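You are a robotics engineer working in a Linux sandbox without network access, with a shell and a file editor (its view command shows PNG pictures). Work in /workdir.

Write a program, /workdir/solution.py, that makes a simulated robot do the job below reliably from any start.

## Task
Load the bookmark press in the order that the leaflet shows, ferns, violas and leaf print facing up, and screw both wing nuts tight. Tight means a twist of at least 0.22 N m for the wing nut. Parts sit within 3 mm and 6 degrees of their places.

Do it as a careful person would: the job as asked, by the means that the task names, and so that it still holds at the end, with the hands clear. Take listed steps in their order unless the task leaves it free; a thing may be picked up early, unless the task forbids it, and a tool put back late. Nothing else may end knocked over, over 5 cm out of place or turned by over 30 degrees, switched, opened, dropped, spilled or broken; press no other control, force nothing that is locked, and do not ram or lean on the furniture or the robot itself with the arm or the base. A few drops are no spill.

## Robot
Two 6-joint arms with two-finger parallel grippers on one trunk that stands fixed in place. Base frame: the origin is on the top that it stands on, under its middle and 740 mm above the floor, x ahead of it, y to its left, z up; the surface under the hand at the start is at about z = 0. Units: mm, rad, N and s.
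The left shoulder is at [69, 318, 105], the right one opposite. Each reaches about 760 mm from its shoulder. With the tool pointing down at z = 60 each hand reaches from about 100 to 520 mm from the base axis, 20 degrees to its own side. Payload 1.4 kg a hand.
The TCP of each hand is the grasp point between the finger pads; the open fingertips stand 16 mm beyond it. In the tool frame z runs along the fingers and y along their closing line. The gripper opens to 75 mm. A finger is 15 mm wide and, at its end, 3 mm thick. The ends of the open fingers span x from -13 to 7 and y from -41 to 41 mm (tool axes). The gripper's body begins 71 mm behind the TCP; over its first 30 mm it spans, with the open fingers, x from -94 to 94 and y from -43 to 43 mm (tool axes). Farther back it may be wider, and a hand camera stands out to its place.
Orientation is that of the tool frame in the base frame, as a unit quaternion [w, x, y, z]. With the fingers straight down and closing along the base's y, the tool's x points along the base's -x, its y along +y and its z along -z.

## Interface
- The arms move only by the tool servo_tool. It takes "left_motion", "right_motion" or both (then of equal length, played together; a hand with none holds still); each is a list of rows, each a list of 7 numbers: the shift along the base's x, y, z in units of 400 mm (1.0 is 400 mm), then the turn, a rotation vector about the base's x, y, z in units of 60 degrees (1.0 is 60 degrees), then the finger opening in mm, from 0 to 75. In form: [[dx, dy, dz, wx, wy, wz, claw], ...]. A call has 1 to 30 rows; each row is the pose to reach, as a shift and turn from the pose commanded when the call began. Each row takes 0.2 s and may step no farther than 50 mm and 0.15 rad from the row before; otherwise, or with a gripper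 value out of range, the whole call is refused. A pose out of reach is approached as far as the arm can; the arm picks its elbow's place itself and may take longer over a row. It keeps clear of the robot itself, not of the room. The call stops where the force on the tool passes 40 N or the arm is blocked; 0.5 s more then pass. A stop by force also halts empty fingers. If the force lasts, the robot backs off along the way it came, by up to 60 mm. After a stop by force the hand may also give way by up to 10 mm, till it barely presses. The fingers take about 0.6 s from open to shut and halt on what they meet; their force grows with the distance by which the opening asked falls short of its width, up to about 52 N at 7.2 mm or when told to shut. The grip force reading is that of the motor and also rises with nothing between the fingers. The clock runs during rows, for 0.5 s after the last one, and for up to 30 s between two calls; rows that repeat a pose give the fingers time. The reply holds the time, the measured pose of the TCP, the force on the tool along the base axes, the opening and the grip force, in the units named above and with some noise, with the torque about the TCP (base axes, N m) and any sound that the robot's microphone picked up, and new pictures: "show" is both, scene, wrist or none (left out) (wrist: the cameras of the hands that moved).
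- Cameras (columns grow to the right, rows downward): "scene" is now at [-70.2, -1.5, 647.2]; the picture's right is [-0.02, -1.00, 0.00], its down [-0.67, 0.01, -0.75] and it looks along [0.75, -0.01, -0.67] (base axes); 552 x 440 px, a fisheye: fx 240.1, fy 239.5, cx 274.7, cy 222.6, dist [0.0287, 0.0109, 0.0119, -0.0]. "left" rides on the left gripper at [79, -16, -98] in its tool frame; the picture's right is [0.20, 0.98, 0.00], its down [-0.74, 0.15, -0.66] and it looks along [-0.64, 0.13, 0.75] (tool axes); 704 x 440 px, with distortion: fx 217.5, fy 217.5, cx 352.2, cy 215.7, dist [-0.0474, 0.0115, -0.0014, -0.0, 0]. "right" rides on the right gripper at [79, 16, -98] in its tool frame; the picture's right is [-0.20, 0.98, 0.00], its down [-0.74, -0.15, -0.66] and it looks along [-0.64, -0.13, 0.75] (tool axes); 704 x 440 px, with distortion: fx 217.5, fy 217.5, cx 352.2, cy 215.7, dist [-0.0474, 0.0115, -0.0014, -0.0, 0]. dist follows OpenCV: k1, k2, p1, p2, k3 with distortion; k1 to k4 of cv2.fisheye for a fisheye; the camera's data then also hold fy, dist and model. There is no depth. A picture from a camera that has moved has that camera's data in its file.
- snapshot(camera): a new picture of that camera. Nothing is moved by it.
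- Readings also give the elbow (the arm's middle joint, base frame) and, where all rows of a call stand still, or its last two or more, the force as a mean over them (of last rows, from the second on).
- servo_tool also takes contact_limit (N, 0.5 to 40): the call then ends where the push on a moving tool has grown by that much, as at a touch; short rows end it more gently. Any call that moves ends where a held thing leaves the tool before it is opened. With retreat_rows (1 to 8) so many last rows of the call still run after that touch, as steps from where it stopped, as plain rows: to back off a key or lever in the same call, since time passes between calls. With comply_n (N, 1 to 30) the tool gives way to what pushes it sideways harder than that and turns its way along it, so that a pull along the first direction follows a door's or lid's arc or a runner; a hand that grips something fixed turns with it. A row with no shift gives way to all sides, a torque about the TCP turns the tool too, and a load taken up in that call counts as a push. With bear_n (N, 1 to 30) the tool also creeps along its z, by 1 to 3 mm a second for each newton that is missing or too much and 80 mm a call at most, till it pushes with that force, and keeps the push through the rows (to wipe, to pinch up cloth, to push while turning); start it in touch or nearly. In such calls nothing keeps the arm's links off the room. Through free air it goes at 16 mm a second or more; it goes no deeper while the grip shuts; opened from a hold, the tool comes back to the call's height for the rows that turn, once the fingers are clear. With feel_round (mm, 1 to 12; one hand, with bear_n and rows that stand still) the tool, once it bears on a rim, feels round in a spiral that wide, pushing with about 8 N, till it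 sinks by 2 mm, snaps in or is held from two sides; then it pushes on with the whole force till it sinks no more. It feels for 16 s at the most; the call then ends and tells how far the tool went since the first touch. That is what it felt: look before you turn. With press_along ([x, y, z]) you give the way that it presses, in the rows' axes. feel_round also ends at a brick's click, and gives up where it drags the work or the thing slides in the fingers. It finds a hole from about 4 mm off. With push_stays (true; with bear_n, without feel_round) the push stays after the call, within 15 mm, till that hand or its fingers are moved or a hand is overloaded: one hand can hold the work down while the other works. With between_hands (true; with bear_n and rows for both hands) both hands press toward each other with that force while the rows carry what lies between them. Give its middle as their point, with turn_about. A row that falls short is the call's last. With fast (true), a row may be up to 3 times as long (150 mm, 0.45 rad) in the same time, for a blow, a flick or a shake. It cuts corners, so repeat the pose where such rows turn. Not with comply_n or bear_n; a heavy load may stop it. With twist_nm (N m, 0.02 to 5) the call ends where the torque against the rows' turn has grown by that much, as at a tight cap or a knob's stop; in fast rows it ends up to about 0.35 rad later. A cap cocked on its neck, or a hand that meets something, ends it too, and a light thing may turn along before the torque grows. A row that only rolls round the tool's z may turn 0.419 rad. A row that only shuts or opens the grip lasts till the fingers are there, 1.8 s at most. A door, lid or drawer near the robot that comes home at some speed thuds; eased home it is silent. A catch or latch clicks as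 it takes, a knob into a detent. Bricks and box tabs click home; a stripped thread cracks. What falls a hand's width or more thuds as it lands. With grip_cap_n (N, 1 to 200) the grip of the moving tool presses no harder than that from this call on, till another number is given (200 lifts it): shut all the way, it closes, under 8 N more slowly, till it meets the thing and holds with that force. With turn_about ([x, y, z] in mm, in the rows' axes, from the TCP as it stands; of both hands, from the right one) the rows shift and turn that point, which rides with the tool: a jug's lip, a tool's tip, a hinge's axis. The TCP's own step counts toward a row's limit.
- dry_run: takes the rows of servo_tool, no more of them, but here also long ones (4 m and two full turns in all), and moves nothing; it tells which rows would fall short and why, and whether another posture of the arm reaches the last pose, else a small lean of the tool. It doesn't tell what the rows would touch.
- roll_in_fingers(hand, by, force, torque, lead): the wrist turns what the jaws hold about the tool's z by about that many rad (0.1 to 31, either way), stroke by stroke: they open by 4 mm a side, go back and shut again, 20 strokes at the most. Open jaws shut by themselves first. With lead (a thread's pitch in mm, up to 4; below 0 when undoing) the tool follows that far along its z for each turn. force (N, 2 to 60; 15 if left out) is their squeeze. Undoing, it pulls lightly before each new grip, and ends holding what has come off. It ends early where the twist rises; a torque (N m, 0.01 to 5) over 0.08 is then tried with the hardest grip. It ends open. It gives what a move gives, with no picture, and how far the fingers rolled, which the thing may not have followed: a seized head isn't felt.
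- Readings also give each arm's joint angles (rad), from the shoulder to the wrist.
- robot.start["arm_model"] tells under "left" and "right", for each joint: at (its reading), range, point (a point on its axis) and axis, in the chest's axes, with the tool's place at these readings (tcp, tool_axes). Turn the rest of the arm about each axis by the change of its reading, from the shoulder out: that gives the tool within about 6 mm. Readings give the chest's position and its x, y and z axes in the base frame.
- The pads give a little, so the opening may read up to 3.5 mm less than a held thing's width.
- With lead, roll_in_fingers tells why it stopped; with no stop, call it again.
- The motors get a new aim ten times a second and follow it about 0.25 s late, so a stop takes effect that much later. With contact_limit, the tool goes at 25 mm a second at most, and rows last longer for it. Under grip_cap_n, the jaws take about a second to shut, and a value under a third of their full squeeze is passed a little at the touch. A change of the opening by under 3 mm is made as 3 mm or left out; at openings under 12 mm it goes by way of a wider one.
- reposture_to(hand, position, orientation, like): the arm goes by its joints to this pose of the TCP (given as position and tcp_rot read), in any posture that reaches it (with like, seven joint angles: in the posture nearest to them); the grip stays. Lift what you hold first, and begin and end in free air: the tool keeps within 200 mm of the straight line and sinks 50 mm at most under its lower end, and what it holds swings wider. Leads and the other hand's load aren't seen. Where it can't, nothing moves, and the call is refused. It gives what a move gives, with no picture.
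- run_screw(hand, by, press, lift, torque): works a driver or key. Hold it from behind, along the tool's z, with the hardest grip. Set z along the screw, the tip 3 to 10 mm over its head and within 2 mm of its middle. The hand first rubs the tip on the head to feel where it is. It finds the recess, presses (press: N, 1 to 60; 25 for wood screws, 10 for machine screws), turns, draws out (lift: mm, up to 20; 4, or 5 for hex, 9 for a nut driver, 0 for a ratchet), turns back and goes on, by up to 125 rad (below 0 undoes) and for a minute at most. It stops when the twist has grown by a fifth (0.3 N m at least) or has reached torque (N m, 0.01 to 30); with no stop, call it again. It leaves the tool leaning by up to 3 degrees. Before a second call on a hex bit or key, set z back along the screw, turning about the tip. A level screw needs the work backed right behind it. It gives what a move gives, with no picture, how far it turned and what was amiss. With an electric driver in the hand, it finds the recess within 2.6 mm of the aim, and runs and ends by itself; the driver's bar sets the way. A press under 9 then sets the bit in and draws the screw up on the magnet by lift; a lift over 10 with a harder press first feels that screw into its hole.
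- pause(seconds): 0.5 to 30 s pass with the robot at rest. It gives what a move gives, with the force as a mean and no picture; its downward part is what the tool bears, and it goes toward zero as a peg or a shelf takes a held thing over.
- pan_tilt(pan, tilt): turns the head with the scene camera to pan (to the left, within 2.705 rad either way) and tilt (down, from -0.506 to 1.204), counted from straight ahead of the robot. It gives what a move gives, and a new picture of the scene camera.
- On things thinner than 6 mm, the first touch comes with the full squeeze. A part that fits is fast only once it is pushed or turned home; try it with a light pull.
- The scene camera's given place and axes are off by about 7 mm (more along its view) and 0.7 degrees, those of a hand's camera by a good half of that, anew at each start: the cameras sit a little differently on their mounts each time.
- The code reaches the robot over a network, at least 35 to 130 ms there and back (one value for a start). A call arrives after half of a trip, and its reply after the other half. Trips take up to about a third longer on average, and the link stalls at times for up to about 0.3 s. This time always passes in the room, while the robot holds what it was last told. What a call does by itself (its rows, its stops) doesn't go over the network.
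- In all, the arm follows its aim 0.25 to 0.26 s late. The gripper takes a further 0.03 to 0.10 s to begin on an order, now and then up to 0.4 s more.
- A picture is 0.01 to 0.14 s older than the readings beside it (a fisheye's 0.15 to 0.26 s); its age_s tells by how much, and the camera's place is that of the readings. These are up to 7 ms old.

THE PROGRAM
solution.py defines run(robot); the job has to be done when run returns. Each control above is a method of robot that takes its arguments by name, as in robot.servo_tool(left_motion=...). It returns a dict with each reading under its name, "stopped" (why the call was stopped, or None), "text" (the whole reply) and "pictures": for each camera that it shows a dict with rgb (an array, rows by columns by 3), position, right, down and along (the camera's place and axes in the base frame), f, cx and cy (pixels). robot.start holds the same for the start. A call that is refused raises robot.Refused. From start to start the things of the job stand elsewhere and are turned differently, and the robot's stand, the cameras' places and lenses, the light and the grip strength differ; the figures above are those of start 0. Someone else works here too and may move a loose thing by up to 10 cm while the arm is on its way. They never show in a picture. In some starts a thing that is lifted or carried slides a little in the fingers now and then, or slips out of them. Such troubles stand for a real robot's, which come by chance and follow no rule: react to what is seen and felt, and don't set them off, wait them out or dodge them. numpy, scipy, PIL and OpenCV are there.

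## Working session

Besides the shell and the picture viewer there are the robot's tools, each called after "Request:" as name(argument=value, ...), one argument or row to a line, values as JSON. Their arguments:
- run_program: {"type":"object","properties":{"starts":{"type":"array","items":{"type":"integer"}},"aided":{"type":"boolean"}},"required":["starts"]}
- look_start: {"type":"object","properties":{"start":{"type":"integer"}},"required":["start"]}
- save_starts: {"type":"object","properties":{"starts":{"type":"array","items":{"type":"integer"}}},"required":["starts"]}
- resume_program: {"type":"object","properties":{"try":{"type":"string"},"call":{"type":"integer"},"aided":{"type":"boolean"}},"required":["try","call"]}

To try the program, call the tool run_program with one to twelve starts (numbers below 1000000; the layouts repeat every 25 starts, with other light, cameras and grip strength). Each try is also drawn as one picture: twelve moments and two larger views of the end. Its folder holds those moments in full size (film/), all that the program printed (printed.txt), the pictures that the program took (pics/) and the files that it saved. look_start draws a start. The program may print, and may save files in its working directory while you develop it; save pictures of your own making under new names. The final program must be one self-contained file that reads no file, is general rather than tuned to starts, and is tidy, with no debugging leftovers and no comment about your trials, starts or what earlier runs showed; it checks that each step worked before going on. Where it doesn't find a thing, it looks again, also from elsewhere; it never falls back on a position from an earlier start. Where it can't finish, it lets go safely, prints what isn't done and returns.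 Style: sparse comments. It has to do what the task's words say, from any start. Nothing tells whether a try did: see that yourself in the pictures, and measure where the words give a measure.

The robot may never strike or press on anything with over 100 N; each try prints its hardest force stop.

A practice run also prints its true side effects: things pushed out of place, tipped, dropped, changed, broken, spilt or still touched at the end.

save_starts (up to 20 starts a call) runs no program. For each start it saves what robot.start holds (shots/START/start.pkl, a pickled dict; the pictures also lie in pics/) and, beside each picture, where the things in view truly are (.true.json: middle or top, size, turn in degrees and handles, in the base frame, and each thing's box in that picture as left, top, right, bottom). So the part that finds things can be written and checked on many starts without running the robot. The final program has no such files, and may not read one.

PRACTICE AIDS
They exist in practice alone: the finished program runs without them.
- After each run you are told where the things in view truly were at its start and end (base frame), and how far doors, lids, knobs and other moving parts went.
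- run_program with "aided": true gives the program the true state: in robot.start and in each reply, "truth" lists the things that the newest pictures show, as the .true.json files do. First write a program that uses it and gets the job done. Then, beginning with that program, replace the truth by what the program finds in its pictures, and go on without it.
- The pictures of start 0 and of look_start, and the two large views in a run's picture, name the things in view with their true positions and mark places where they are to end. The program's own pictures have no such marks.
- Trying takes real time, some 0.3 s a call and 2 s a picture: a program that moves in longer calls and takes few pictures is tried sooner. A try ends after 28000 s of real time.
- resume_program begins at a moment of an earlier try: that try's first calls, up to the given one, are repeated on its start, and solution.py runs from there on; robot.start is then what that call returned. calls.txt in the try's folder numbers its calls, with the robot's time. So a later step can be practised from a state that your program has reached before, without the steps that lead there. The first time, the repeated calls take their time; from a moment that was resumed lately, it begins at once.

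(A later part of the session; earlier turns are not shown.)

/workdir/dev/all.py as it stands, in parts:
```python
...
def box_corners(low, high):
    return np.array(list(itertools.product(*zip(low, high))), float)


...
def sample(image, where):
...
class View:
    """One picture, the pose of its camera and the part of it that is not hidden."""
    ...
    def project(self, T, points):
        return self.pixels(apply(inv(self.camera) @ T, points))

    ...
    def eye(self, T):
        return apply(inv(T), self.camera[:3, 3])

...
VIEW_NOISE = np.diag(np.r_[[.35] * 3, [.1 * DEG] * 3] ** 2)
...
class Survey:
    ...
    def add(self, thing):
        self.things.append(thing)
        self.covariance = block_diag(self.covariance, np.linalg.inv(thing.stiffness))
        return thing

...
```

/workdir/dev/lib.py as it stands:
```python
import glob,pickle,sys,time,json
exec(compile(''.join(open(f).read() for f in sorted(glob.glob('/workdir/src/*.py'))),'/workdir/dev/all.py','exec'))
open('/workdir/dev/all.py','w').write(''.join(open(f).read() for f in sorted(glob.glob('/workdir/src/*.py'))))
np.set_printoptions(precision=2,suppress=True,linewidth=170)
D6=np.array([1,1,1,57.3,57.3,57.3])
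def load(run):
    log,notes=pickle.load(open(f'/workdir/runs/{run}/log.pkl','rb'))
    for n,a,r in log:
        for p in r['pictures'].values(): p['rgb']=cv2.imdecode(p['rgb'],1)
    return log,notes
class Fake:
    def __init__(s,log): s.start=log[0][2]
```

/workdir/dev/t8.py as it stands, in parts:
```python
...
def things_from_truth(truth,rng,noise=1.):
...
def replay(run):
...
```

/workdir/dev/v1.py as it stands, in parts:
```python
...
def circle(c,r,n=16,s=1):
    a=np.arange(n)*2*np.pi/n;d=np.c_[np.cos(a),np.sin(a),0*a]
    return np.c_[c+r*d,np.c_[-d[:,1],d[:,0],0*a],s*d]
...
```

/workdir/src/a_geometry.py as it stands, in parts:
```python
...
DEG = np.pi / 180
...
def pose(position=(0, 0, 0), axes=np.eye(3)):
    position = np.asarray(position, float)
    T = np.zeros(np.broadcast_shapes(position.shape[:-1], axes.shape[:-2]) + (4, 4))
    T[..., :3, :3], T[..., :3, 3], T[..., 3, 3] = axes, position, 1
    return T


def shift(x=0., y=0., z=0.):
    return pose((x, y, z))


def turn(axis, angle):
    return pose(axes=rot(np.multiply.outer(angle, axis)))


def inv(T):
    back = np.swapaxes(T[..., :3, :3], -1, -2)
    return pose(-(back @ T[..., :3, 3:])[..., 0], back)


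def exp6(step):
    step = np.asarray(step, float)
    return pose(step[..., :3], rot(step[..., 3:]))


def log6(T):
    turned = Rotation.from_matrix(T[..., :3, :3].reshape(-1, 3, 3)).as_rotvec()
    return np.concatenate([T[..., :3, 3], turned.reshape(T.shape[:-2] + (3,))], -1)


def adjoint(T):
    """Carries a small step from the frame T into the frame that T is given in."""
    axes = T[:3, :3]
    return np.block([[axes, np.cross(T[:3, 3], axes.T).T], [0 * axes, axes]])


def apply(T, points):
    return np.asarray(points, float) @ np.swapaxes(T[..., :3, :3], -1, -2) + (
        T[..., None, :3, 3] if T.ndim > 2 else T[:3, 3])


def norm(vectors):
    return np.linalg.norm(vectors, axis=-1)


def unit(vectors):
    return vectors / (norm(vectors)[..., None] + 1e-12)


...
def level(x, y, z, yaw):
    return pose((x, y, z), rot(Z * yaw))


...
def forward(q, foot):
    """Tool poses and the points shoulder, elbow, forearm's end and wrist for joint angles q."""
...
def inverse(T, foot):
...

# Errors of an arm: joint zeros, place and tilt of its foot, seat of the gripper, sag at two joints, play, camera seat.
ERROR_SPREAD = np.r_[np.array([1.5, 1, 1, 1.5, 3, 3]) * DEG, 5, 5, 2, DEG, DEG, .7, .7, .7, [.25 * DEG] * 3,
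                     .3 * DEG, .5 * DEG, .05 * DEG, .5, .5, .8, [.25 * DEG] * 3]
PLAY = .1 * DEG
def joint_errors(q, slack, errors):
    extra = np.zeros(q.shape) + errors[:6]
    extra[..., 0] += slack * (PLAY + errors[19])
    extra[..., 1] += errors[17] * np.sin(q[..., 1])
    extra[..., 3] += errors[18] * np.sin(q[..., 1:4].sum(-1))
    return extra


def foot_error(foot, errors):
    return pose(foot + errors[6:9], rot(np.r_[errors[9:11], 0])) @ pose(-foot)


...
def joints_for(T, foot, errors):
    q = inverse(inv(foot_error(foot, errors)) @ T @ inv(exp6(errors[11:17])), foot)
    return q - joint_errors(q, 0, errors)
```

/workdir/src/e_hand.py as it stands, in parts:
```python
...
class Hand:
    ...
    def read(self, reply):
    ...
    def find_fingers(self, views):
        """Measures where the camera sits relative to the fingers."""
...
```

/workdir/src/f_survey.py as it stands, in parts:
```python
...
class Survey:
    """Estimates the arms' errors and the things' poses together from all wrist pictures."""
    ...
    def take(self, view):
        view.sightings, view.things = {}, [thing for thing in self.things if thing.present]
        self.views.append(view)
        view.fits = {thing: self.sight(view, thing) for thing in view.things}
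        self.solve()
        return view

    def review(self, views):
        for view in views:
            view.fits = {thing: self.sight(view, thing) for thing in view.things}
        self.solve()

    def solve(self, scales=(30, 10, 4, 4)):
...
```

```bash
cd /workdir; sed -i 's/ERROR_SPREAD = np.r_\[np.array(\[1.5, 1, 1, 1.5, 3, 3\]) \* DEG, 5, 5, 2, DEG, DEG, .7, .7, .7, \[.25 \* DEG\] \* 3,/ERROR_SPREAD = np.r_[np.array([1.5, 1, 1, 2, 2.5, 3]) * DEG, 5, 5, 3, DEG, DEG, .7, .7, 2, [.25 * DEG] * 3,/; s/\.3 \* DEG, \.5 \* DEG, \.05 \* DEG, \.5, \.5, \.8, \[\.25 \* DEG\] \* 3\]/.4 * DEG, DEG, .05 * DEG, .2, .2, .2, [.25 * DEG] * 3]/' src/a_geometry.py; grep -A1 '^ERROR_SPREAD' src/a_geometry.py
cat > dev/t9.py <<'E'
from t8 import *
# calibrate with truth-pinned things and store plain views
for run in sys.argv[1:]:
    log,hands,views,truth=replay(run);rng=np.random.default_rng(0)
    S=Survey(hands)
    for t in things_from_truth(truth,rng,0):
        t.stiffness=np.diag(np.array([.5,.5,.3,.2*DEG,.2*DEG,.5*DEG])**-2.);S.add(t)
    for h in hands:
        vs=[v for v in views if v.hand is h];h.find_fingers(vs[:5])
        for i,v in enumerate(vs):
            S.take(v)
            if i in(3,7): S.review(vs[:i+1])
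    S.review(views)
    print(run,[np.median([v.astray[t] for v in views if t in v.sightings]).round(1) for t in S.things])
    for h in hands: print(h.name,h.errors*np.where(ERROR_SPREAD<.19,57.3,1))
    pickle.dump(dict(truth=truth,things=[(t.kind,t.pose) for t in S.things],views=[dict(lens=v.lens,camera=v.camera,tool=v.tool,open=v.open>0) for v in views]),open(f'cal{run[9:]}.pkl','wb'))
E
cd dev; python3 t9.py 007_start4 007_start5 007_start0 & python3 t9.py 007_start9 007_start2 007_start8 >b.txt; wait; cat b.txt
cat >> lib.py <<'E'
def cal(n):
    d=pickle.load(open(f'/workdir/dev/cal{n}.pkl','rb'));vs=[]
    for x in d['views']:
        v=View(x['lens'],x['camera']);v.tool=x['tool'];v.open=x['open'].astype(np.float32);vs.append(v)
    return d['truth'],d['things'],vs
def zoom(v,T,size,px=300,lines=(),gain=None):
    "virtual pinhole camera aimed at T's origin, covering size mm"
    c=v.camera[:3,3];z=unit(T[:3,3]-c);d=norm(T[:3,3]-c);x=unit(np.cross(z,Z)) if abs(z[2])<.99 else X;y=np.cross(z,x)
    g=(np.arange(px)-px/2+.5)*size/px;P=T[:3,3]+g[None,:,None]*x+g[:,None,None]*y
    w=v.project(np.eye(4),P.reshape(-1,3)).reshape(px,px,2).astype(np.float32)
    im=cv2.remap(v.raw,w,None,cv2.INTER_CUBIC);im=(im*(gain or 235/np.percentile(im,99.5))).clip(0,255).astype(np.uint8)[...,::-1].copy()
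    for L in lines:
        p=apply(T,L)-c;uv=np.c_[p@x,p@y]/(p@z)[:,None]*d*px/size+px/2-.5
        if len(L)>30:
            for q in uv: cv2.circle(im,tuple(q.round().astype(int)),1,(0,255,0),-1)
        else: cv2.polylines(im,[(uv*16).astype(np.int32)],False,(0,255,0),1,cv2.LINE_AA,4)
    return im
def sheet(ims,cols,out='/workdir/a.png'):
    ims=list(ims)
    while len(ims)%cols: ims.append(ims[0]*0)
    cv2.imwrite(out,np.vstack([np.hstack(ims[i:i+cols]) for i in range(0,len(ims),cols)]))
def seen(v,T): return sample(v.open,v.project(T,np.zeros((1,3))))[0]>.99 and (inv(v.camera)@T)[2,3]>20
def wire(lo,hi):
    c=box_corners(lo,hi);return [c[[0,1,3,2,0,4,5,7,6,4]],c[[1,5]],c[[3,7]],c[[2,6]]]
E
cat > t10.py <<'E'
from lib import *
ims=[]
for n in (4,9):
    truth,things,vs=cal(n)
    for t in truth:
        if 'rest' in t['name']:
            print(t);T=level(*t['centre'][:2],0,t['yaw']*DEG);hx,hy=np.array(t['size'][:2])/2
            c=[v for v in vs if seen(v,T) and norm(v.eye(T))<300];c.sort(key=lambda v:v.eye(T)[2]/norm(v.eye(T)))
            for v in c[:2]: ims.append(zoom(v,T,260,480))
sheet(ims,4)
E
python3 t10.py | cut -c1-200
```

```text
ERROR_SPREAD = np.r_[np.array([1.5, 1, 1, 2, 2.5, 3]) * DEG, 5, 5, 3, DEG, DEG, .7, .7, 2, [.25 * DEG] * 3,
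                     .4 * DEG, DEG, .05 * DEG, .2, .2, .2, [.25 * DEG] * 3]
007_start4 [np.float64(1.9), np.float64(1.1), np.float64(1.1), np.float64(1.2), np.float64(0.9), np.float64(1.3)]
left [ 0.04 -0.11  0.76  2.21 -0.17  1.47 11.5  -1.28 -5.4   0.23 -1.01 -0.57  0.09 -2.94  0.17  0.38  0.    0.34  0.85  0.   -0.    0.06  0.01  0.21 -0.07 -0.06]
right [-0.27  0.24 -0.42  1.75 -0.53 -0.29  4.88  0.25 -4.18 -0.16 -0.35 -0.19  0.03 -2.08  0.01  0.01 -0.01  0.25  0.88 -0.01  0.01  0.02 -0.01 -0.08  0.02 -0.01]
007_start5 [np.float64(1.8), np.float64(1.0), np.float64(0.8), np.float64(1.2), np.float64(1.3), np.float64(1.1)]
left [-0.33  0.43  0.51  2.04 -0.65  3.35 10.75 -1.7  -1.84 -0.24 -0.59 -0.29  0.1  -2.17 -0.11  0.18  0.01  0.37  0.86  0.02  0.    0.03  0.    0.04  0.11  0.1 ]
right [ 0.92 -0.2  -0.01  2.28  2.85  5.42  9.06 -2.02 -4.03 -0.39 -0.39 -0.26  0.1  -1.75 -0.07  0.04  0.03  0.3   0.83  0.01  0.01  0.03 -0.   -0.04  0.07  0.06]
007_start0 [np.float64(1.4), np.float64(1.1), np.float64(1.1), np.float64(1.1), np.float64(0.9), np.float64(1.0)]
left [  0.22   0.34  -0.42  -2.98   1.03   1.08 -14.24   0.32  -2.17   0.15  -0.52  -0.12   0.03  -1.85  -0.05  -0.06   0.     0.27   0.53  -0.01   0.     0.02  -0.01  -0.13
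   0.03   0.03]
right [  0.26  -0.06   0.02  -3.19   1.12  -1.49 -12.37   3.21  -1.44  -0.35  -0.62  -0.18   0.06  -2.32  -0.03   0.23  -0.02   0.38   0.17   0.03   0.01   0.02  -0.01   0.14
   0.02  -0.03]
007_start9 [np.float64(1.7), np.float64(0.9), np.float64(0.9), np.float64(0.9), np.float64(0.8), np.float64(1.4)]
left [ 0.66  0.59 -0.1  -1.29  2.27 -0.77 -5.95  2.82 -2.38  0.09 -0.98 -0.09 -0.02 -2.08 -0.07 -0.02 -0.    0.21  0.69  0.02 -0.    0.02 -0.01 -0.11  0.03  0.04]
right [ 0.14  0.27  0.56 -1.09  0.33  1.9  -1.94 -1.05 -1.64 -0.08 -0.93  0.11  0.16 -1.76  0.16 -0.41 -0.    0.36  0.43  0.    0.01  0.   -0.02 -0.45 -0.02 -0.05]
007_start2 [np.float64(1.6), np.float64(1.1), np.float64(1.0), np.float64(1.1), np.float64(0.9), np.float64(1.1)]
left [ 0.53  0.48 -0.19  3.96  1.25  3.6  15.53 -1.23 -5.43  0.81 -0.83 -0.41  0.02 -2.29 -0.09  0.31  0.02  0.13  1.03  0.01 -0.01  0.04  0.    0.15  0.08  0.12]
right [-0.46 -0.06  0.01 -1.02 -0.94  3.52 -4.34 -2.63 -2.23 -0.09 -0.22  0.08  0.13 -2.78  0.02  0.02  0.01  0.3   0.66  0.02  0.01  0.01 -0.03 -0.02  0.   -0.01]
007_start8 [np.float64(1.6), np.float64(1.0), np.float64(1.1), np.float64(1.0), np.float64(1.1), np.float64(1.1)]
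left [-0.24 -0.1  -0.23 -0.08 -0.56  1.37 -1.13 -0.84 -4.06  0.26 -0.4  -0.1   0.07 -2.21  0.2  -0.13  0.    0.16  0.45 -0.01  0.    0.02 -0.01 -0.16 -0.15 -0.14]
right [-0.98  0.11  0.33  1.99 -2.31  4.23  9.99 -2.6  -2.65 -0.18 -0.42 -0.24 -0.13 -1.48 -0.11 -0.03  0.04  0.18  0.93  0.01 -0.01  0.03  0.   -0.09  0.04  0.1 ]
{'name': 'press board rest', 'centre': [304.0, -329.0, 8.0], 'size': [140.0, 140.0, 16.0], 'yaw': -81.0, 'tilt': 0, 'foot_top_z': [0.0, 16.0]}
{'name': 'blotter rest', 'centre': [232.0, 179.0, 8.0], 'size': [220.0, 140.0, 16.0], 'yaw': -104.0, 'tilt': 0, 'foot_top_z': [0.0, 16.0]}
{'name': 'blotter rest', 'centre': [307.0, 387.0, 8.0], 'size': [220.0, 140.0, 16.0], 'yaw': -104.0, 'tilt': 0, 'foot_top_z': [0.0, 16.0]}
{'name': 'press board rest', 'centre': [268.0, -90.0, 8.0], 'size': [140.0, 140.0, 16.0], 'yaw': -102.0, 'tilt': 0, 'foot_top_z': [0.0, 16.0]}
```

View /workdir/a.png

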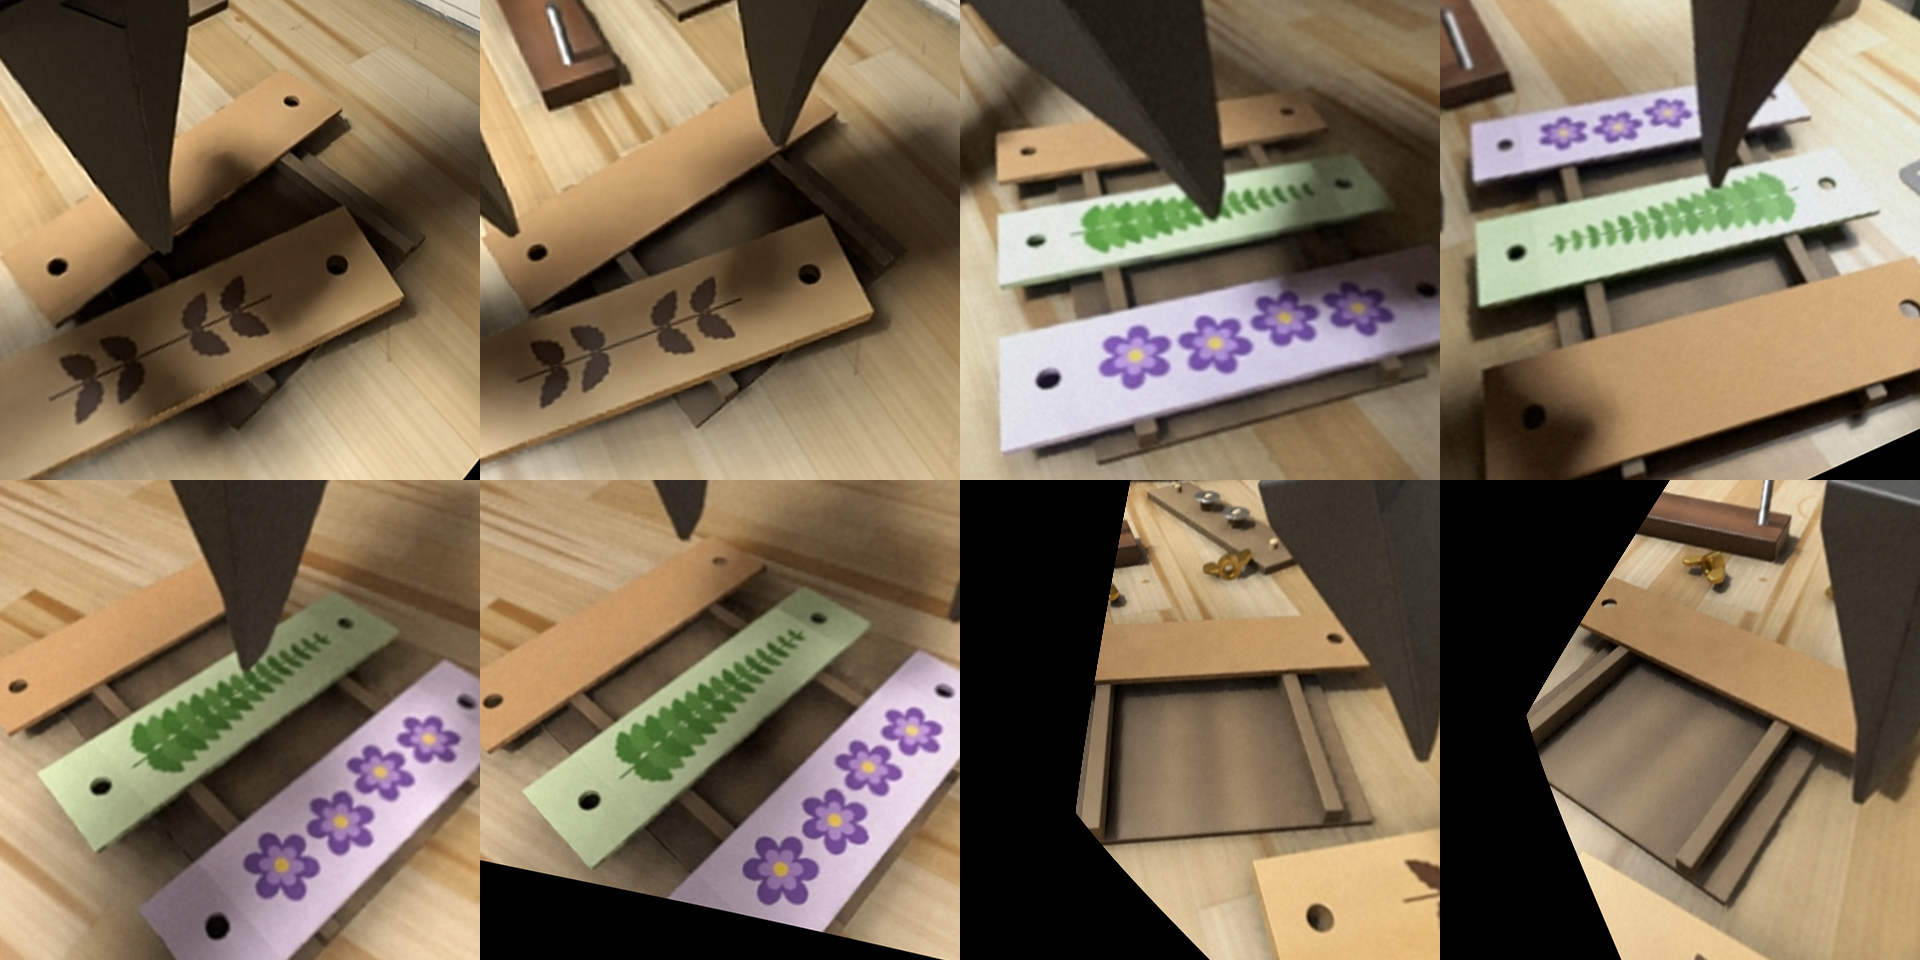

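```bash
cd /workdir/dev; cat > t11.py <<'E'
import t8
from t8 import *
import lib
G=Survey.solve.__globals__
store=[]
for run in ['007_start4','007_start2','007_start0','007_start5']:
    log,hands,views,truth=replay(run);rng=np.random.default_rng(0)
    S=Survey(hands)
    for t in things_from_truth(truth,rng,0):
        t.stiffness=np.diag(np.array([.5,.5,.3,.2*DEG,.2*DEG,.5*DEG])**-2.);S.add(t)
    for h in hands:
        vs=[v for v in views if v.hand is h];h.find_fingers(vs[:5])
        for i,v in enumerate(vs):
            S.take(v)
            if i in(3,7): S.review(vs[:i+1])
    S.review(views)
    for h in hands:
        store.append((h.foot,h.mount,h.errors,[(v.q,v.slack,[(t.pose,)+s for t,s in v.sightings.items()]) for v in views if v.hand is h]))
pickle.dump(store,open('store.pkl','wb'))
E
python3 t11.py
cat > t12.py <<'E'
from lib import *
from scipy.optimize import least_squares
store=pickle.load(open('store.pkl','rb'))
names=['sag3','sag5','sag6','radial','upper','fore','wlink','sag4c','sag2b','lateral','play2','twist4']
def tool(q,slack,foot,e,x):
    T0,P=forward(q,foot);q2=q+joint_errors(q,slack,e)
    out=np.stack([np.cos(q[:,0]),np.sin(q[:,0]),0*q[:,0]],-1);side=np.cross(Z,out)
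    com=apply(T0,[[-30,0,-110]])[:,0]
    ax5=np.cross(side,T0[:,:3,2]);ax5=unit(ax5)
    q2[:,2]+=x[0]*DEG*np.sin(q[:,1]+q[:,2]-.24)
    q2[:,4]+=x[1]*DEG*np.cos(q[:,4])
    q2[:,5]+=x[2]*DEG*T0[:,2,1]
    q2[:,3]+=x[7]*DEG*(T0[:,:3,0]*out).sum(1)
    q2[:,1]+=x[8]*DEG*norm((com-foot)[:,:2])/400
    T,P=forward(q2,foot);d=unit(np.diff(P,axis=1))
    T[:,:3,3]+=x[3]*out+x[4]*d[:,0]+x[5]*d[:,1]+x[6]*d[:,2]+x[9]*side
    return foot_error(foot,e)@T@exp6(e[11:17])
XS=np.array([1,1,1,8,3,3,3,1,1,5,.1,.1])
def fit(st,use):
    foot,mount,e0,vs=st;q=np.array([v[0] for v in vs]);sl=np.array([v[1] for v in vs])
    pre=[]
    for v in vs:
        if not v[2]: pre.append(None);continue
        A=np.vstack([r@adjoint(inv(l)) for T,l,r in v[2]]);pre.append((np.linalg.cholesky(np.linalg.inv(np.eye(len(A))+A@VIEW_NOISE@A.T/4)).T@block_diag(*[r for T,l,r in v[2]]),np.array([l for T,l,r in v[2]]),np.array([T for T,l,r in v[2]])))
    def res(p):
        e=p[:26]*ERROR_SPREAD;x=np.zeros(12);x[use]=p[26:]*XS[use];C=tool(q,sl,foot,e,x)@mount@exp6(e[20:])
        return np.concatenate([p]+[w[0]@log6(inv(c@w[1])@w[2]).ravel() for c,w in zip(C,pre) if w])
    r=least_squares(res,np.r_[e0/ERROR_SPREAD,np.zeros(len(use))],loss='soft_l1',f_scale=2,max_nfev=8);return 2*r.cost,r.x[:26]*ERROR_SPREAD,r.x[26:]*XS[use]
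base=[fit(s,[])[0] for s in store];print(np.array(base))
for use in [[0],[1],[2],[3],[4],[5],[6],[7],[8],[9],list(range(10))]:
    f=[fit(s,use) for s in store];print([names[u] for u in use],np.array([a[0] for a in f])-base)
    print(np.array([a[2] for a in f]).T,'seatz',np.array([a[1][13] for a in f]))
E
python3 t12.py
```

```text
[190.15 123.68 153.53  92.99 143.    93.81 144.49 124.06]
['sag3'] [-0.07 -0.05 -0.01 -0.18 -0.02 -0.09 -0.04 -0.05]
[[ 0.19 -0.16 -0.07  0.3  -0.09 -0.2   0.13 -0.15]] seatz [-3.75 -2.36 -3.13 -3.38 -2.5  -2.75 -2.78 -2.1 ]
['sag5'] [-11.29  -1.21 -14.1   -7.55 -19.94  -6.11 -13.67  -6.09]
[[0.62 0.24 0.75 0.48 0.92 0.48 0.66 0.43]] seatz [-1.42 -1.46 -0.51 -1.59  0.38 -0.89 -0.55 -0.7 ]
['sag6'] [-1.71 -0.27 -0.36 -0.31 -0.25 -0.26 -6.52 -0.15]
[[-0.16 -0.08 -0.08 -0.06 -0.07 -0.07 -0.29 -0.05]] seatz [-3.68 -2.35 -3.14 -3.34 -2.45 -2.74 -2.61 -2.1 ]
['radial'] [-0.22 -0.   -1.33 -0.02 -0.75 -0.73 -1.54 -0.22]
[[-0.38  0.02 -1.33 -0.09  0.75 -1.52 -0.86 -0.39]] seatz [-3.78 -2.36 -3.33 -3.37 -2.56 -2.82 -2.79 -2.17]
['upper'] [-9.23 -0.68 -2.03 -0.96 -0.1  -0.01 -2.8  -0.73]
[[-1.21 -0.36 -0.68 -0.42  0.11 -0.05  0.58  0.3 ]] seatz [-4.01 -2.37 -3.24 -3.3  -2.49 -2.76 -2.84 -2.05]
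['fore'] [-0.15 -0.03 -0.27 -0.01 -0.23 -0.02 -1.02 -0.11]
[[ 0.3  -0.15 -0.41  0.04  0.34 -0.18 -0.6  -0.24]] seatz [-3.73 -2.37 -3.21 -3.36 -2.51 -2.77 -2.78 -2.15]
['wlink'] [-6.33 -0.37 -2.4  -2.35 -7.22 -0.7  -1.8  -1.01]
[[3.15 1.07 2.39 2.35 3.41 1.27 1.58 1.38]] seatz [-4.05 -2.43 -3.38 -3.45 -3.22 -2.88 -2.98 -2.25]
['sag4c'] [-0.05 -0.33 -1.16 -0.04 -0.59 -4.02 -0.   -1.49]
[[-0.01 -0.03  0.04  0.01 -0.03  0.08  0.    0.06]] seatz [-3.77 -2.36 -2.86 -3.37 -2.5  -2.64 -2.78 -2.08]
['sag2b'] [-1.41 -0.   -0.08 -0.54 -1.81 -0.66 -0.34 -0.78]
[[ 0.42 -0.    0.09  0.25  0.41  0.28  0.18  0.26]] seatz [-3.78 -2.36 -3.15 -3.36 -2.62 -2.77 -2.78 -2.16]
['lateral'] [ -0.41  -0.44  -1.85  -0.39 -12.45  -0.61  -0.04  -0.35]
[[-0.3   0.36 -1.14 -0.24 -1.29  0.89  0.06  0.36]] seatz [-3.78 -2.32 -3.16 -3.39 -2.89 -2.73 -2.75 -2.15]
['sag3', 'sag5', 'sag6', 'radial', 'upper', 'fore', 'wlink', 'sag4c', 'sag2b', 'lateral'] [-22.88  -2.74 -16.77  -9.59 -32.52 -10.09 -25.74  -9.48]
[[ 0.42 -0.11  0.04  0.28 -0.18 -0.13 -0.16 -0.24]
 [ 0.51  0.24  0.78  0.44  0.86  0.5   0.75  0.46]
 [-0.12 -0.08 -0.06 -0.06 -0.05 -0.04 -0.28  0.03]
 [-1.89  1.01 -1.51 -1.03 -1.03 -0.97 -0.79 -0.1 ]
 [-0.92 -0.19 -0.28 -0.15  0.01  0.42  0.71  0.53]
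 [ 1.83 -0.78  0.53  0.9   0.83  0.24  0.6   0.62]
 [ 0.54  0.17 -0.21  0.52  0.36 -0.84 -0.43  0.42]
 [-0.01 -0.02 -0.02 -0.02 -0.01  0.06  0.03  0.02]
 [ 0.42 -0.02 -0.08  0.31  0.28  0.08  0.18  0.27]
 [-0.33  0.3  -0.53 -0.19 -1.22  1.03  0.17  0.31]] seatz [-2.18 -1.43 -0.73 -1.74 -0.23 -0.6  -0.02 -0.52]
```

```bash
cd /workdir; python3 - <<'E'
s=open('src/a_geometry.py').read()
a=s.index('# Errors of an arm');b=s.index('def foot_error')
s=s[:a]+'''# Errors of an arm: joint zeros, place and tilt of its foot, seat of the gripper, sag at three joints, camera seat.
ERROR_SPREAD = np.r_[np.array([1, .7, .7, 2.5, 2, 3]) * DEG, 9, 4, 2.5, .5 * DEG, .7 * DEG, .7, .7, 1, [.25 * DEG] * 3,
                     [.25 * DEG] * 3, .2, .2, .2, [.25 * DEG] * 3]
SAG, PLAY = np.array([.3, .75, .55]) * DEG, .1 * DEG


def joint_errors(q, slack, errors):
    extra, sag = np.zeros(q.shape) + errors[:6], SAG + errors[17:20]
    extra[..., 0] += slack * PLAY
    extra[..., 1] += sag[0] * np.sin(q[..., 1])
    extra[..., 3] += sag[1] * np.sin(q[..., 1:4].sum(-1))
    extra[..., 4] += sag[2] * np.cos(q[..., 4])
    return extra


'''+s[b:]
s=s.replace('''    q = inverse(inv(foot_error(foot, errors)) @ T @ inv(exp6(errors[11:17])), foot)
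    return q - joint_errors(q, 0, errors)''','''    q = inverse(inv(foot_error(foot, errors)) @ T @ inv(exp6(errors[11:17])), foot)
    return q - joint_errors(q - joint_errors(q, 0, errors), 0, errors)''')
open('src/a_geometry.py','w').write(s)
E
cd dev; (python3 t9.py 007_start4 007_start5 007_start0 & python3 t9.py 007_start9 007_start2 007_start8; wait) >/dev/null
cat > t10.py <<'E'
from lib import *
ims=[]
for n in (4,9,5,8,2,0):
    truth,things,vs=cal(n)
    t=[t for t in truth if t['name']=='leaflet'][0];print(t);T=level(*t['centre'][:2],0,t['yaw']*DEG)@shift(0,-96,0)@turn(X,63.2*DEG)@shift(0,148,0)
    P=np.array([(-210,-148,0),(210,-148,0),(210,148,0),(-210,148,0),(-210,-148,0.)])
    vs.sort(key=lambda v:-sample(v.open,v.project(T,np.array(list(itertools.product(np.linspace(-210,210,7),np.linspace(-148,148,5),[0]))))).sum()*((inv(v.camera)@T)[2,3]>30))
    v=vs[0];im=v.raw[...,::-1].astype(np.uint8).copy()
    for a,b in zip(P,P[1:]):
        for q in v.project(T,np.linspace(a,b,40)): cv2.circle(im,tuple(q.round().astype(int)),1,(0,255,0),-1)
    ims.append(im)
sheet(ims,2)
E
python3 t10.py | cut -c1-200
```

```text
{'name': 'leaflet', 'centre': [615.0, -107.0, 133.0], 'size': [420.0, 193.0, 265.0], 'yaw': -81.0, 'tilt': 0, 'foot_top_z': [0.0, 265.0]}
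{'name': 'leaflet', 'centre': [569.0, 82.0, 133.0], 'size': [420.0, 193.0, 265.0], 'yaw': -100.0, 'tilt': 0, 'foot_top_z': [0.0, 265.0]}
{'name': 'leaflet', 'centre': [603.0, 170.0, 133.0], 'size': [420.0, 193.0, 265.0], 'yaw': -74.0, 'tilt': 0, 'foot_top_z': [0.0, 265.0]}
{'name': 'leaflet', 'centre': [576.0, 9.0, 133.0], 'size': [420.0, 193.0, 265.0], 'yaw': -44.0, 'tilt': 0, 'foot_top_z': [0.0, 265.0]}
{'name': 'leaflet', 'centre': [613.0, -171.0, 133.0], 'size': [420.0, 193.0, 265.0], 'yaw': -90.0, 'tilt': 0, 'foot_top_z': [0.0, 265.0]}
{'name': 'leaflet', 'centre': [587.0, -29.0, 133.0], 'size': [420.0, 193.0, 265.0], 'yaw': -131.0, 'tilt': 0, 'foot_top_z': [0.0, 265.0]}
```

View /workdir/a.png

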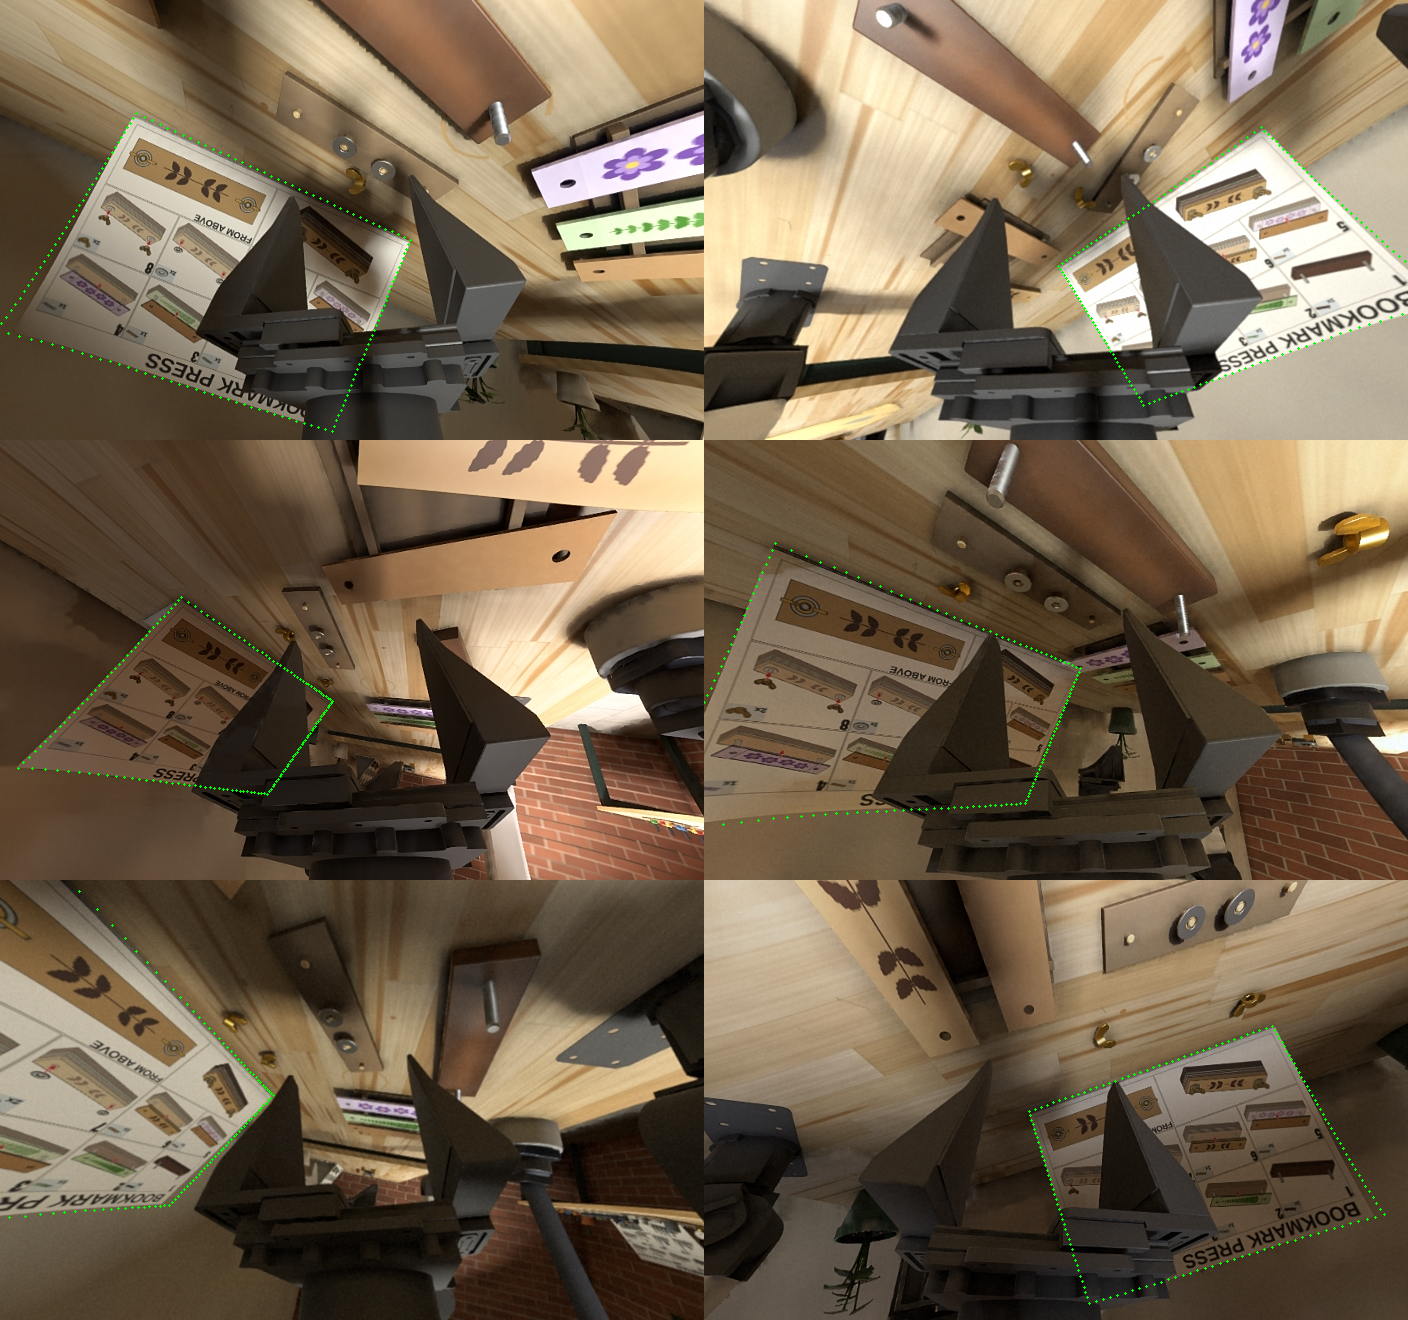

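```bash
cd /workdir/dev; cat > t10.py <<'E'
from lib import *
c=[]
for n in (4,9,5,8,2,0):
    truth,things,vs=cal(n)
    for t in truth:
        if t['name']=='wing nut':
            print(n,t);T=pose(t['centre'])
            c+=[(norm(v.eye(T)),n,v,T) for v in vs if seen(v,T)]
c.sort(key=lambda x:x[0]);ims=[zoom(v,T,60,240) for d,n,v,T in c[:24]];print([(int(d),n) for d,n,v,T in c[:24]])
c=[]
for n in (4,9,5,8,2,0):
    truth,things,vs=cal(n);B=[T for k,T in things if k=='base'][0]
    for s in(1,-1):
        T=B@shift(s*82,0,50);c+=[(norm(v.eye(T)),n,v,T) for v in vs if seen(v,T)]
c.sort(key=lambda x:x[0]);ims+=[zoom(v,T,36,240) for d,n,v,T in c[:8]]
sheet(ims,8)
E
python3 t10.py | cut -c1-200
```

```text
4 {'name': 'wing nut', 'centre': [190.0, -140.0, 9.0], 'size': [40.0, 17.0, 21.0], 'yaw': 164.0, 'tilt': 90, 'foot_top_z': [0.0, 17.0]}
4 {'name': 'wing nut', 'centre': [433.0, -44.0, 9.0], 'size': [40.0, 17.0, 21.0], 'yaw': 36.0, 'tilt': 90, 'foot_top_z': [0.0, 17.0]}
9 {'name': 'wing nut', 'centre': [334.0, 56.0, 8.0], 'size': [40.0, 17.0, 21.0], 'yaw': 169.0, 'tilt': 90, 'foot_top_z': [-6.0, 22.0]}
9 {'name': 'wing nut', 'centre': [230.0, 49.0, 9.0], 'size': [40.0, 17.0, 21.0], 'yaw': -31.0, 'tilt': 90, 'foot_top_z': [0.0, 17.0]}
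5 {'name': 'wing nut', 'centre': [416.0, 197.0, 9.0], 'size': [40.0, 17.0, 21.0], 'yaw': -12.0, 'tilt': 90, 'foot_top_z': [0.0, 17.0]}
5 {'name': 'wing nut', 'centre': [419.0, 27.0, 9.0], 'size': [40.0, 17.0, 21.0], 'yaw': 106.0, 'tilt': 90, 'foot_top_z': [0.0, 17.0]}
8 {'name': 'wing nut', 'centre': [187.0, -217.0, 9.0], 'size': [40.0, 17.0, 21.0], 'yaw': 120.0, 'tilt': 90, 'foot_top_z': [0.0, 17.0]}
8 {'name': 'wing nut', 'centre': [494.0, -152.0, 9.0], 'size': [40.0, 17.0, 21.0], 'yaw': 15.0, 'tilt': 90, 'foot_top_z': [0.0, 17.0]}
2 {'name': 'wing nut', 'centre': [447.0, -134.0, 9.0], 'size': [40.0, 17.0, 21.0], 'yaw': -113.0, 'tilt': 90, 'foot_top_z': [0.0, 17.0]}
2 {'name': 'wing nut', 'centre': [459.0, -214.0, 9.0], 'size': [40.0, 17.0, 21.0], 'yaw': -142.0, 'tilt': 90, 'foot_top_z': [0.0, 17.0]}
0 {'name': 'wing nut', 'centre': [388.0, 46.0, 9.0], 'size': [40.0, 17.0, 21.0], 'yaw': 154.0, 'tilt': 90, 'foot_top_z': [0.0, 17.0]}
0 {'name': 'wing nut', 'centre': [542.0, 180.0, 9.0], 'size': [40.0, 17.0, 21.0], 'yaw': 72.0, 'tilt': 90, 'foot_top_z': [0.0, 17.0]}
[(189, 9), (195, 9), (196, 9), (200, 9), (200, 8), (219, 8), (225, 4), (227, 4), (228, 4), (228, 5), (229, 5), (232, 2), (234, 5), (235, 8), (235, 4), (238, 9), (239, 4), (239, 9), (239, 0), (241, 4),
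```

View /workdir/a.png

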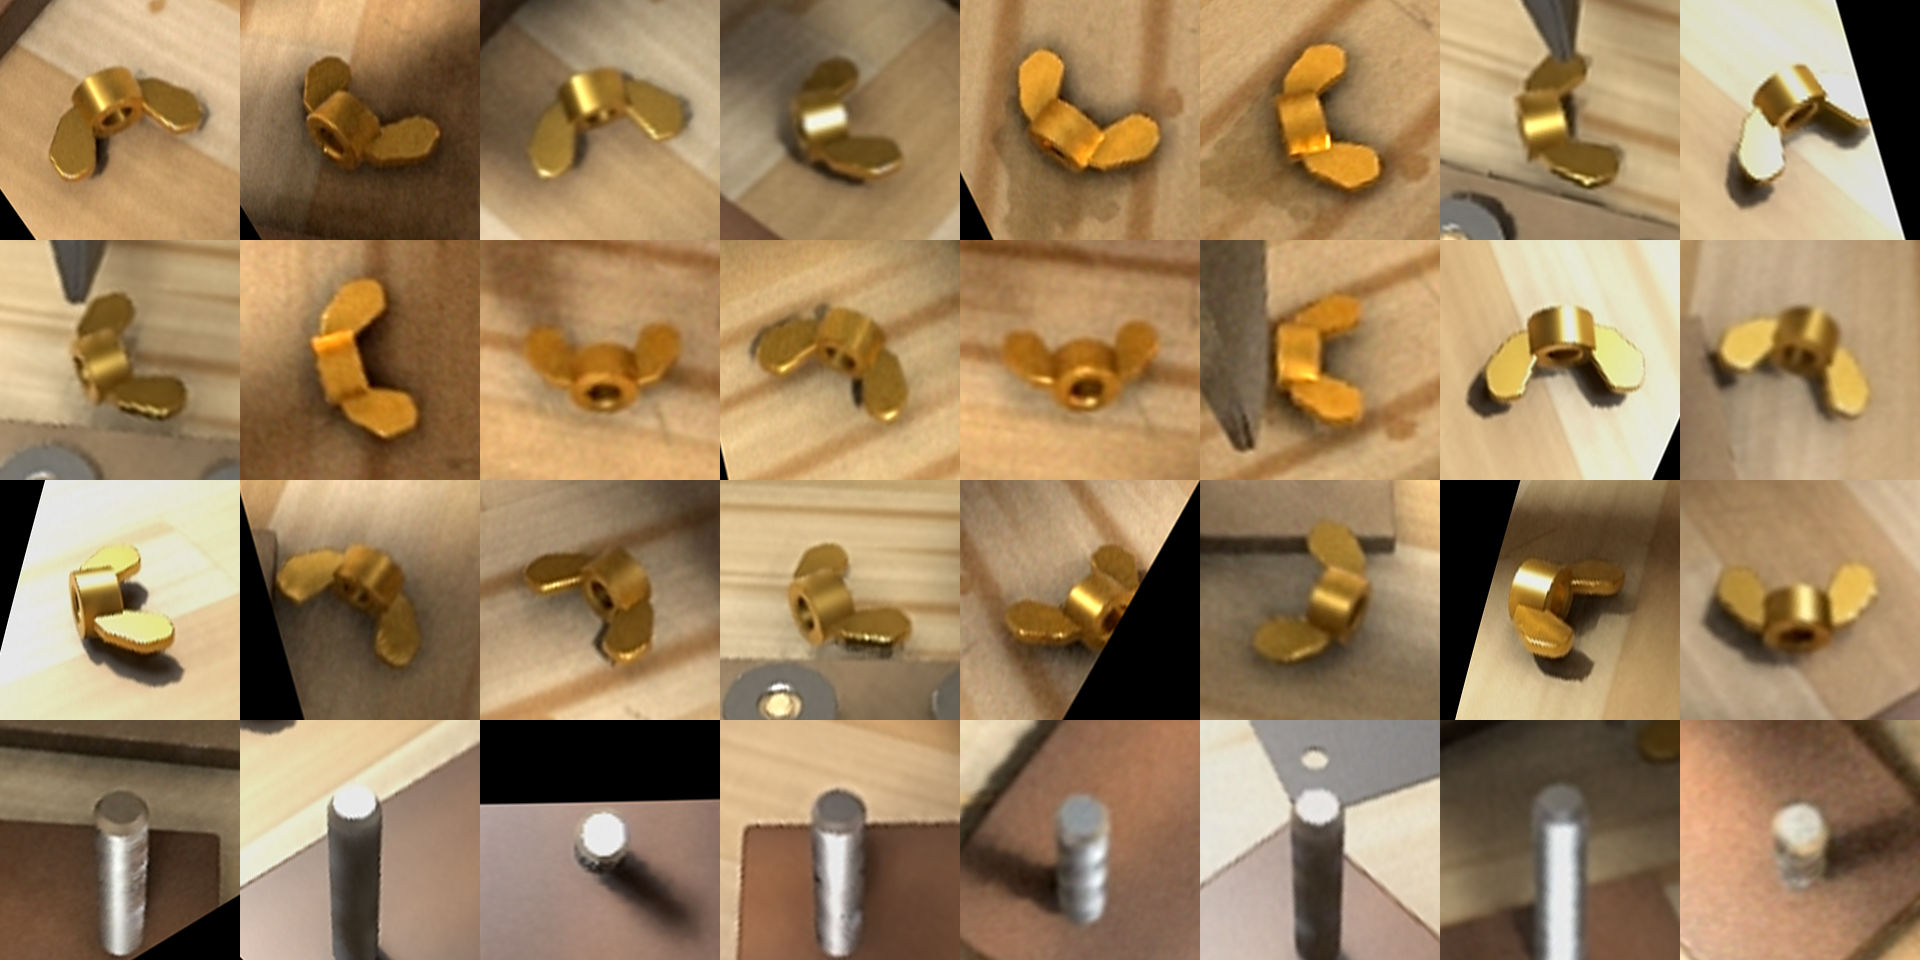

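```bash
cd /workdir/dev; cat >> lib.py <<'E'
def rectify(v,T,half,px,gain=None):
    g=(np.arange(px)-px/2+.5)*2*half/px;P=np.stack([*np.meshgrid(g,-g),np.zeros((px,px))],-1)
    im=cv2.remap(v.raw,v.project(T,P.reshape(-1,3)).reshape(px,px,2).astype(np.float32),None,cv2.INTER_CUBIC)
    return (im*(gain or 235/np.percentile(im,99.5))).clip(0,255).astype(np.uint8)[...,::-1].copy()
E
cat > t10.py <<'E'
from lib import *
c=[]
for n in (4,9,8):
    truth,things,vs=cal(n)
    for t in truth:
        if t['name']=='wing nut' and t['centre'][0]<240:
            T=level(*t['centre'][:2],9.5,t['yaw']*DEG)
            c+=sorted([(-v.eye(T)[2]/norm(v.eye(T))**2,n,v,T) for v in vs if seen(v,T)],key=lambda x:x[0])[:2]
ims=[]
for d,n,v,T in c:
    im=rectify(v,T,25,600)
    for k in range(-25,26,5):
        p=300+k*12
        for q in range(0,600,12): cv2.circle(im,(p,q),1,(255,255,0) if k else (0,0,255),-1);cv2.circle(im,(q,p),1,(255,255,0) if k else (0,0,255),-1)
    print(v.eye(T));ims.append(im)
sheet(ims,3)
E
python3 t10.py | cut -c1-200
```

```text
[-47.3  -74.22 209.63]
[ -7.22 -84.63 219.33]
[-18.45 -55.19 187.55]
[-36.66 -77.1  169.  ]
[  81.98 -148.49  196.18]
[  40.38 -189.39  200.06]
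```

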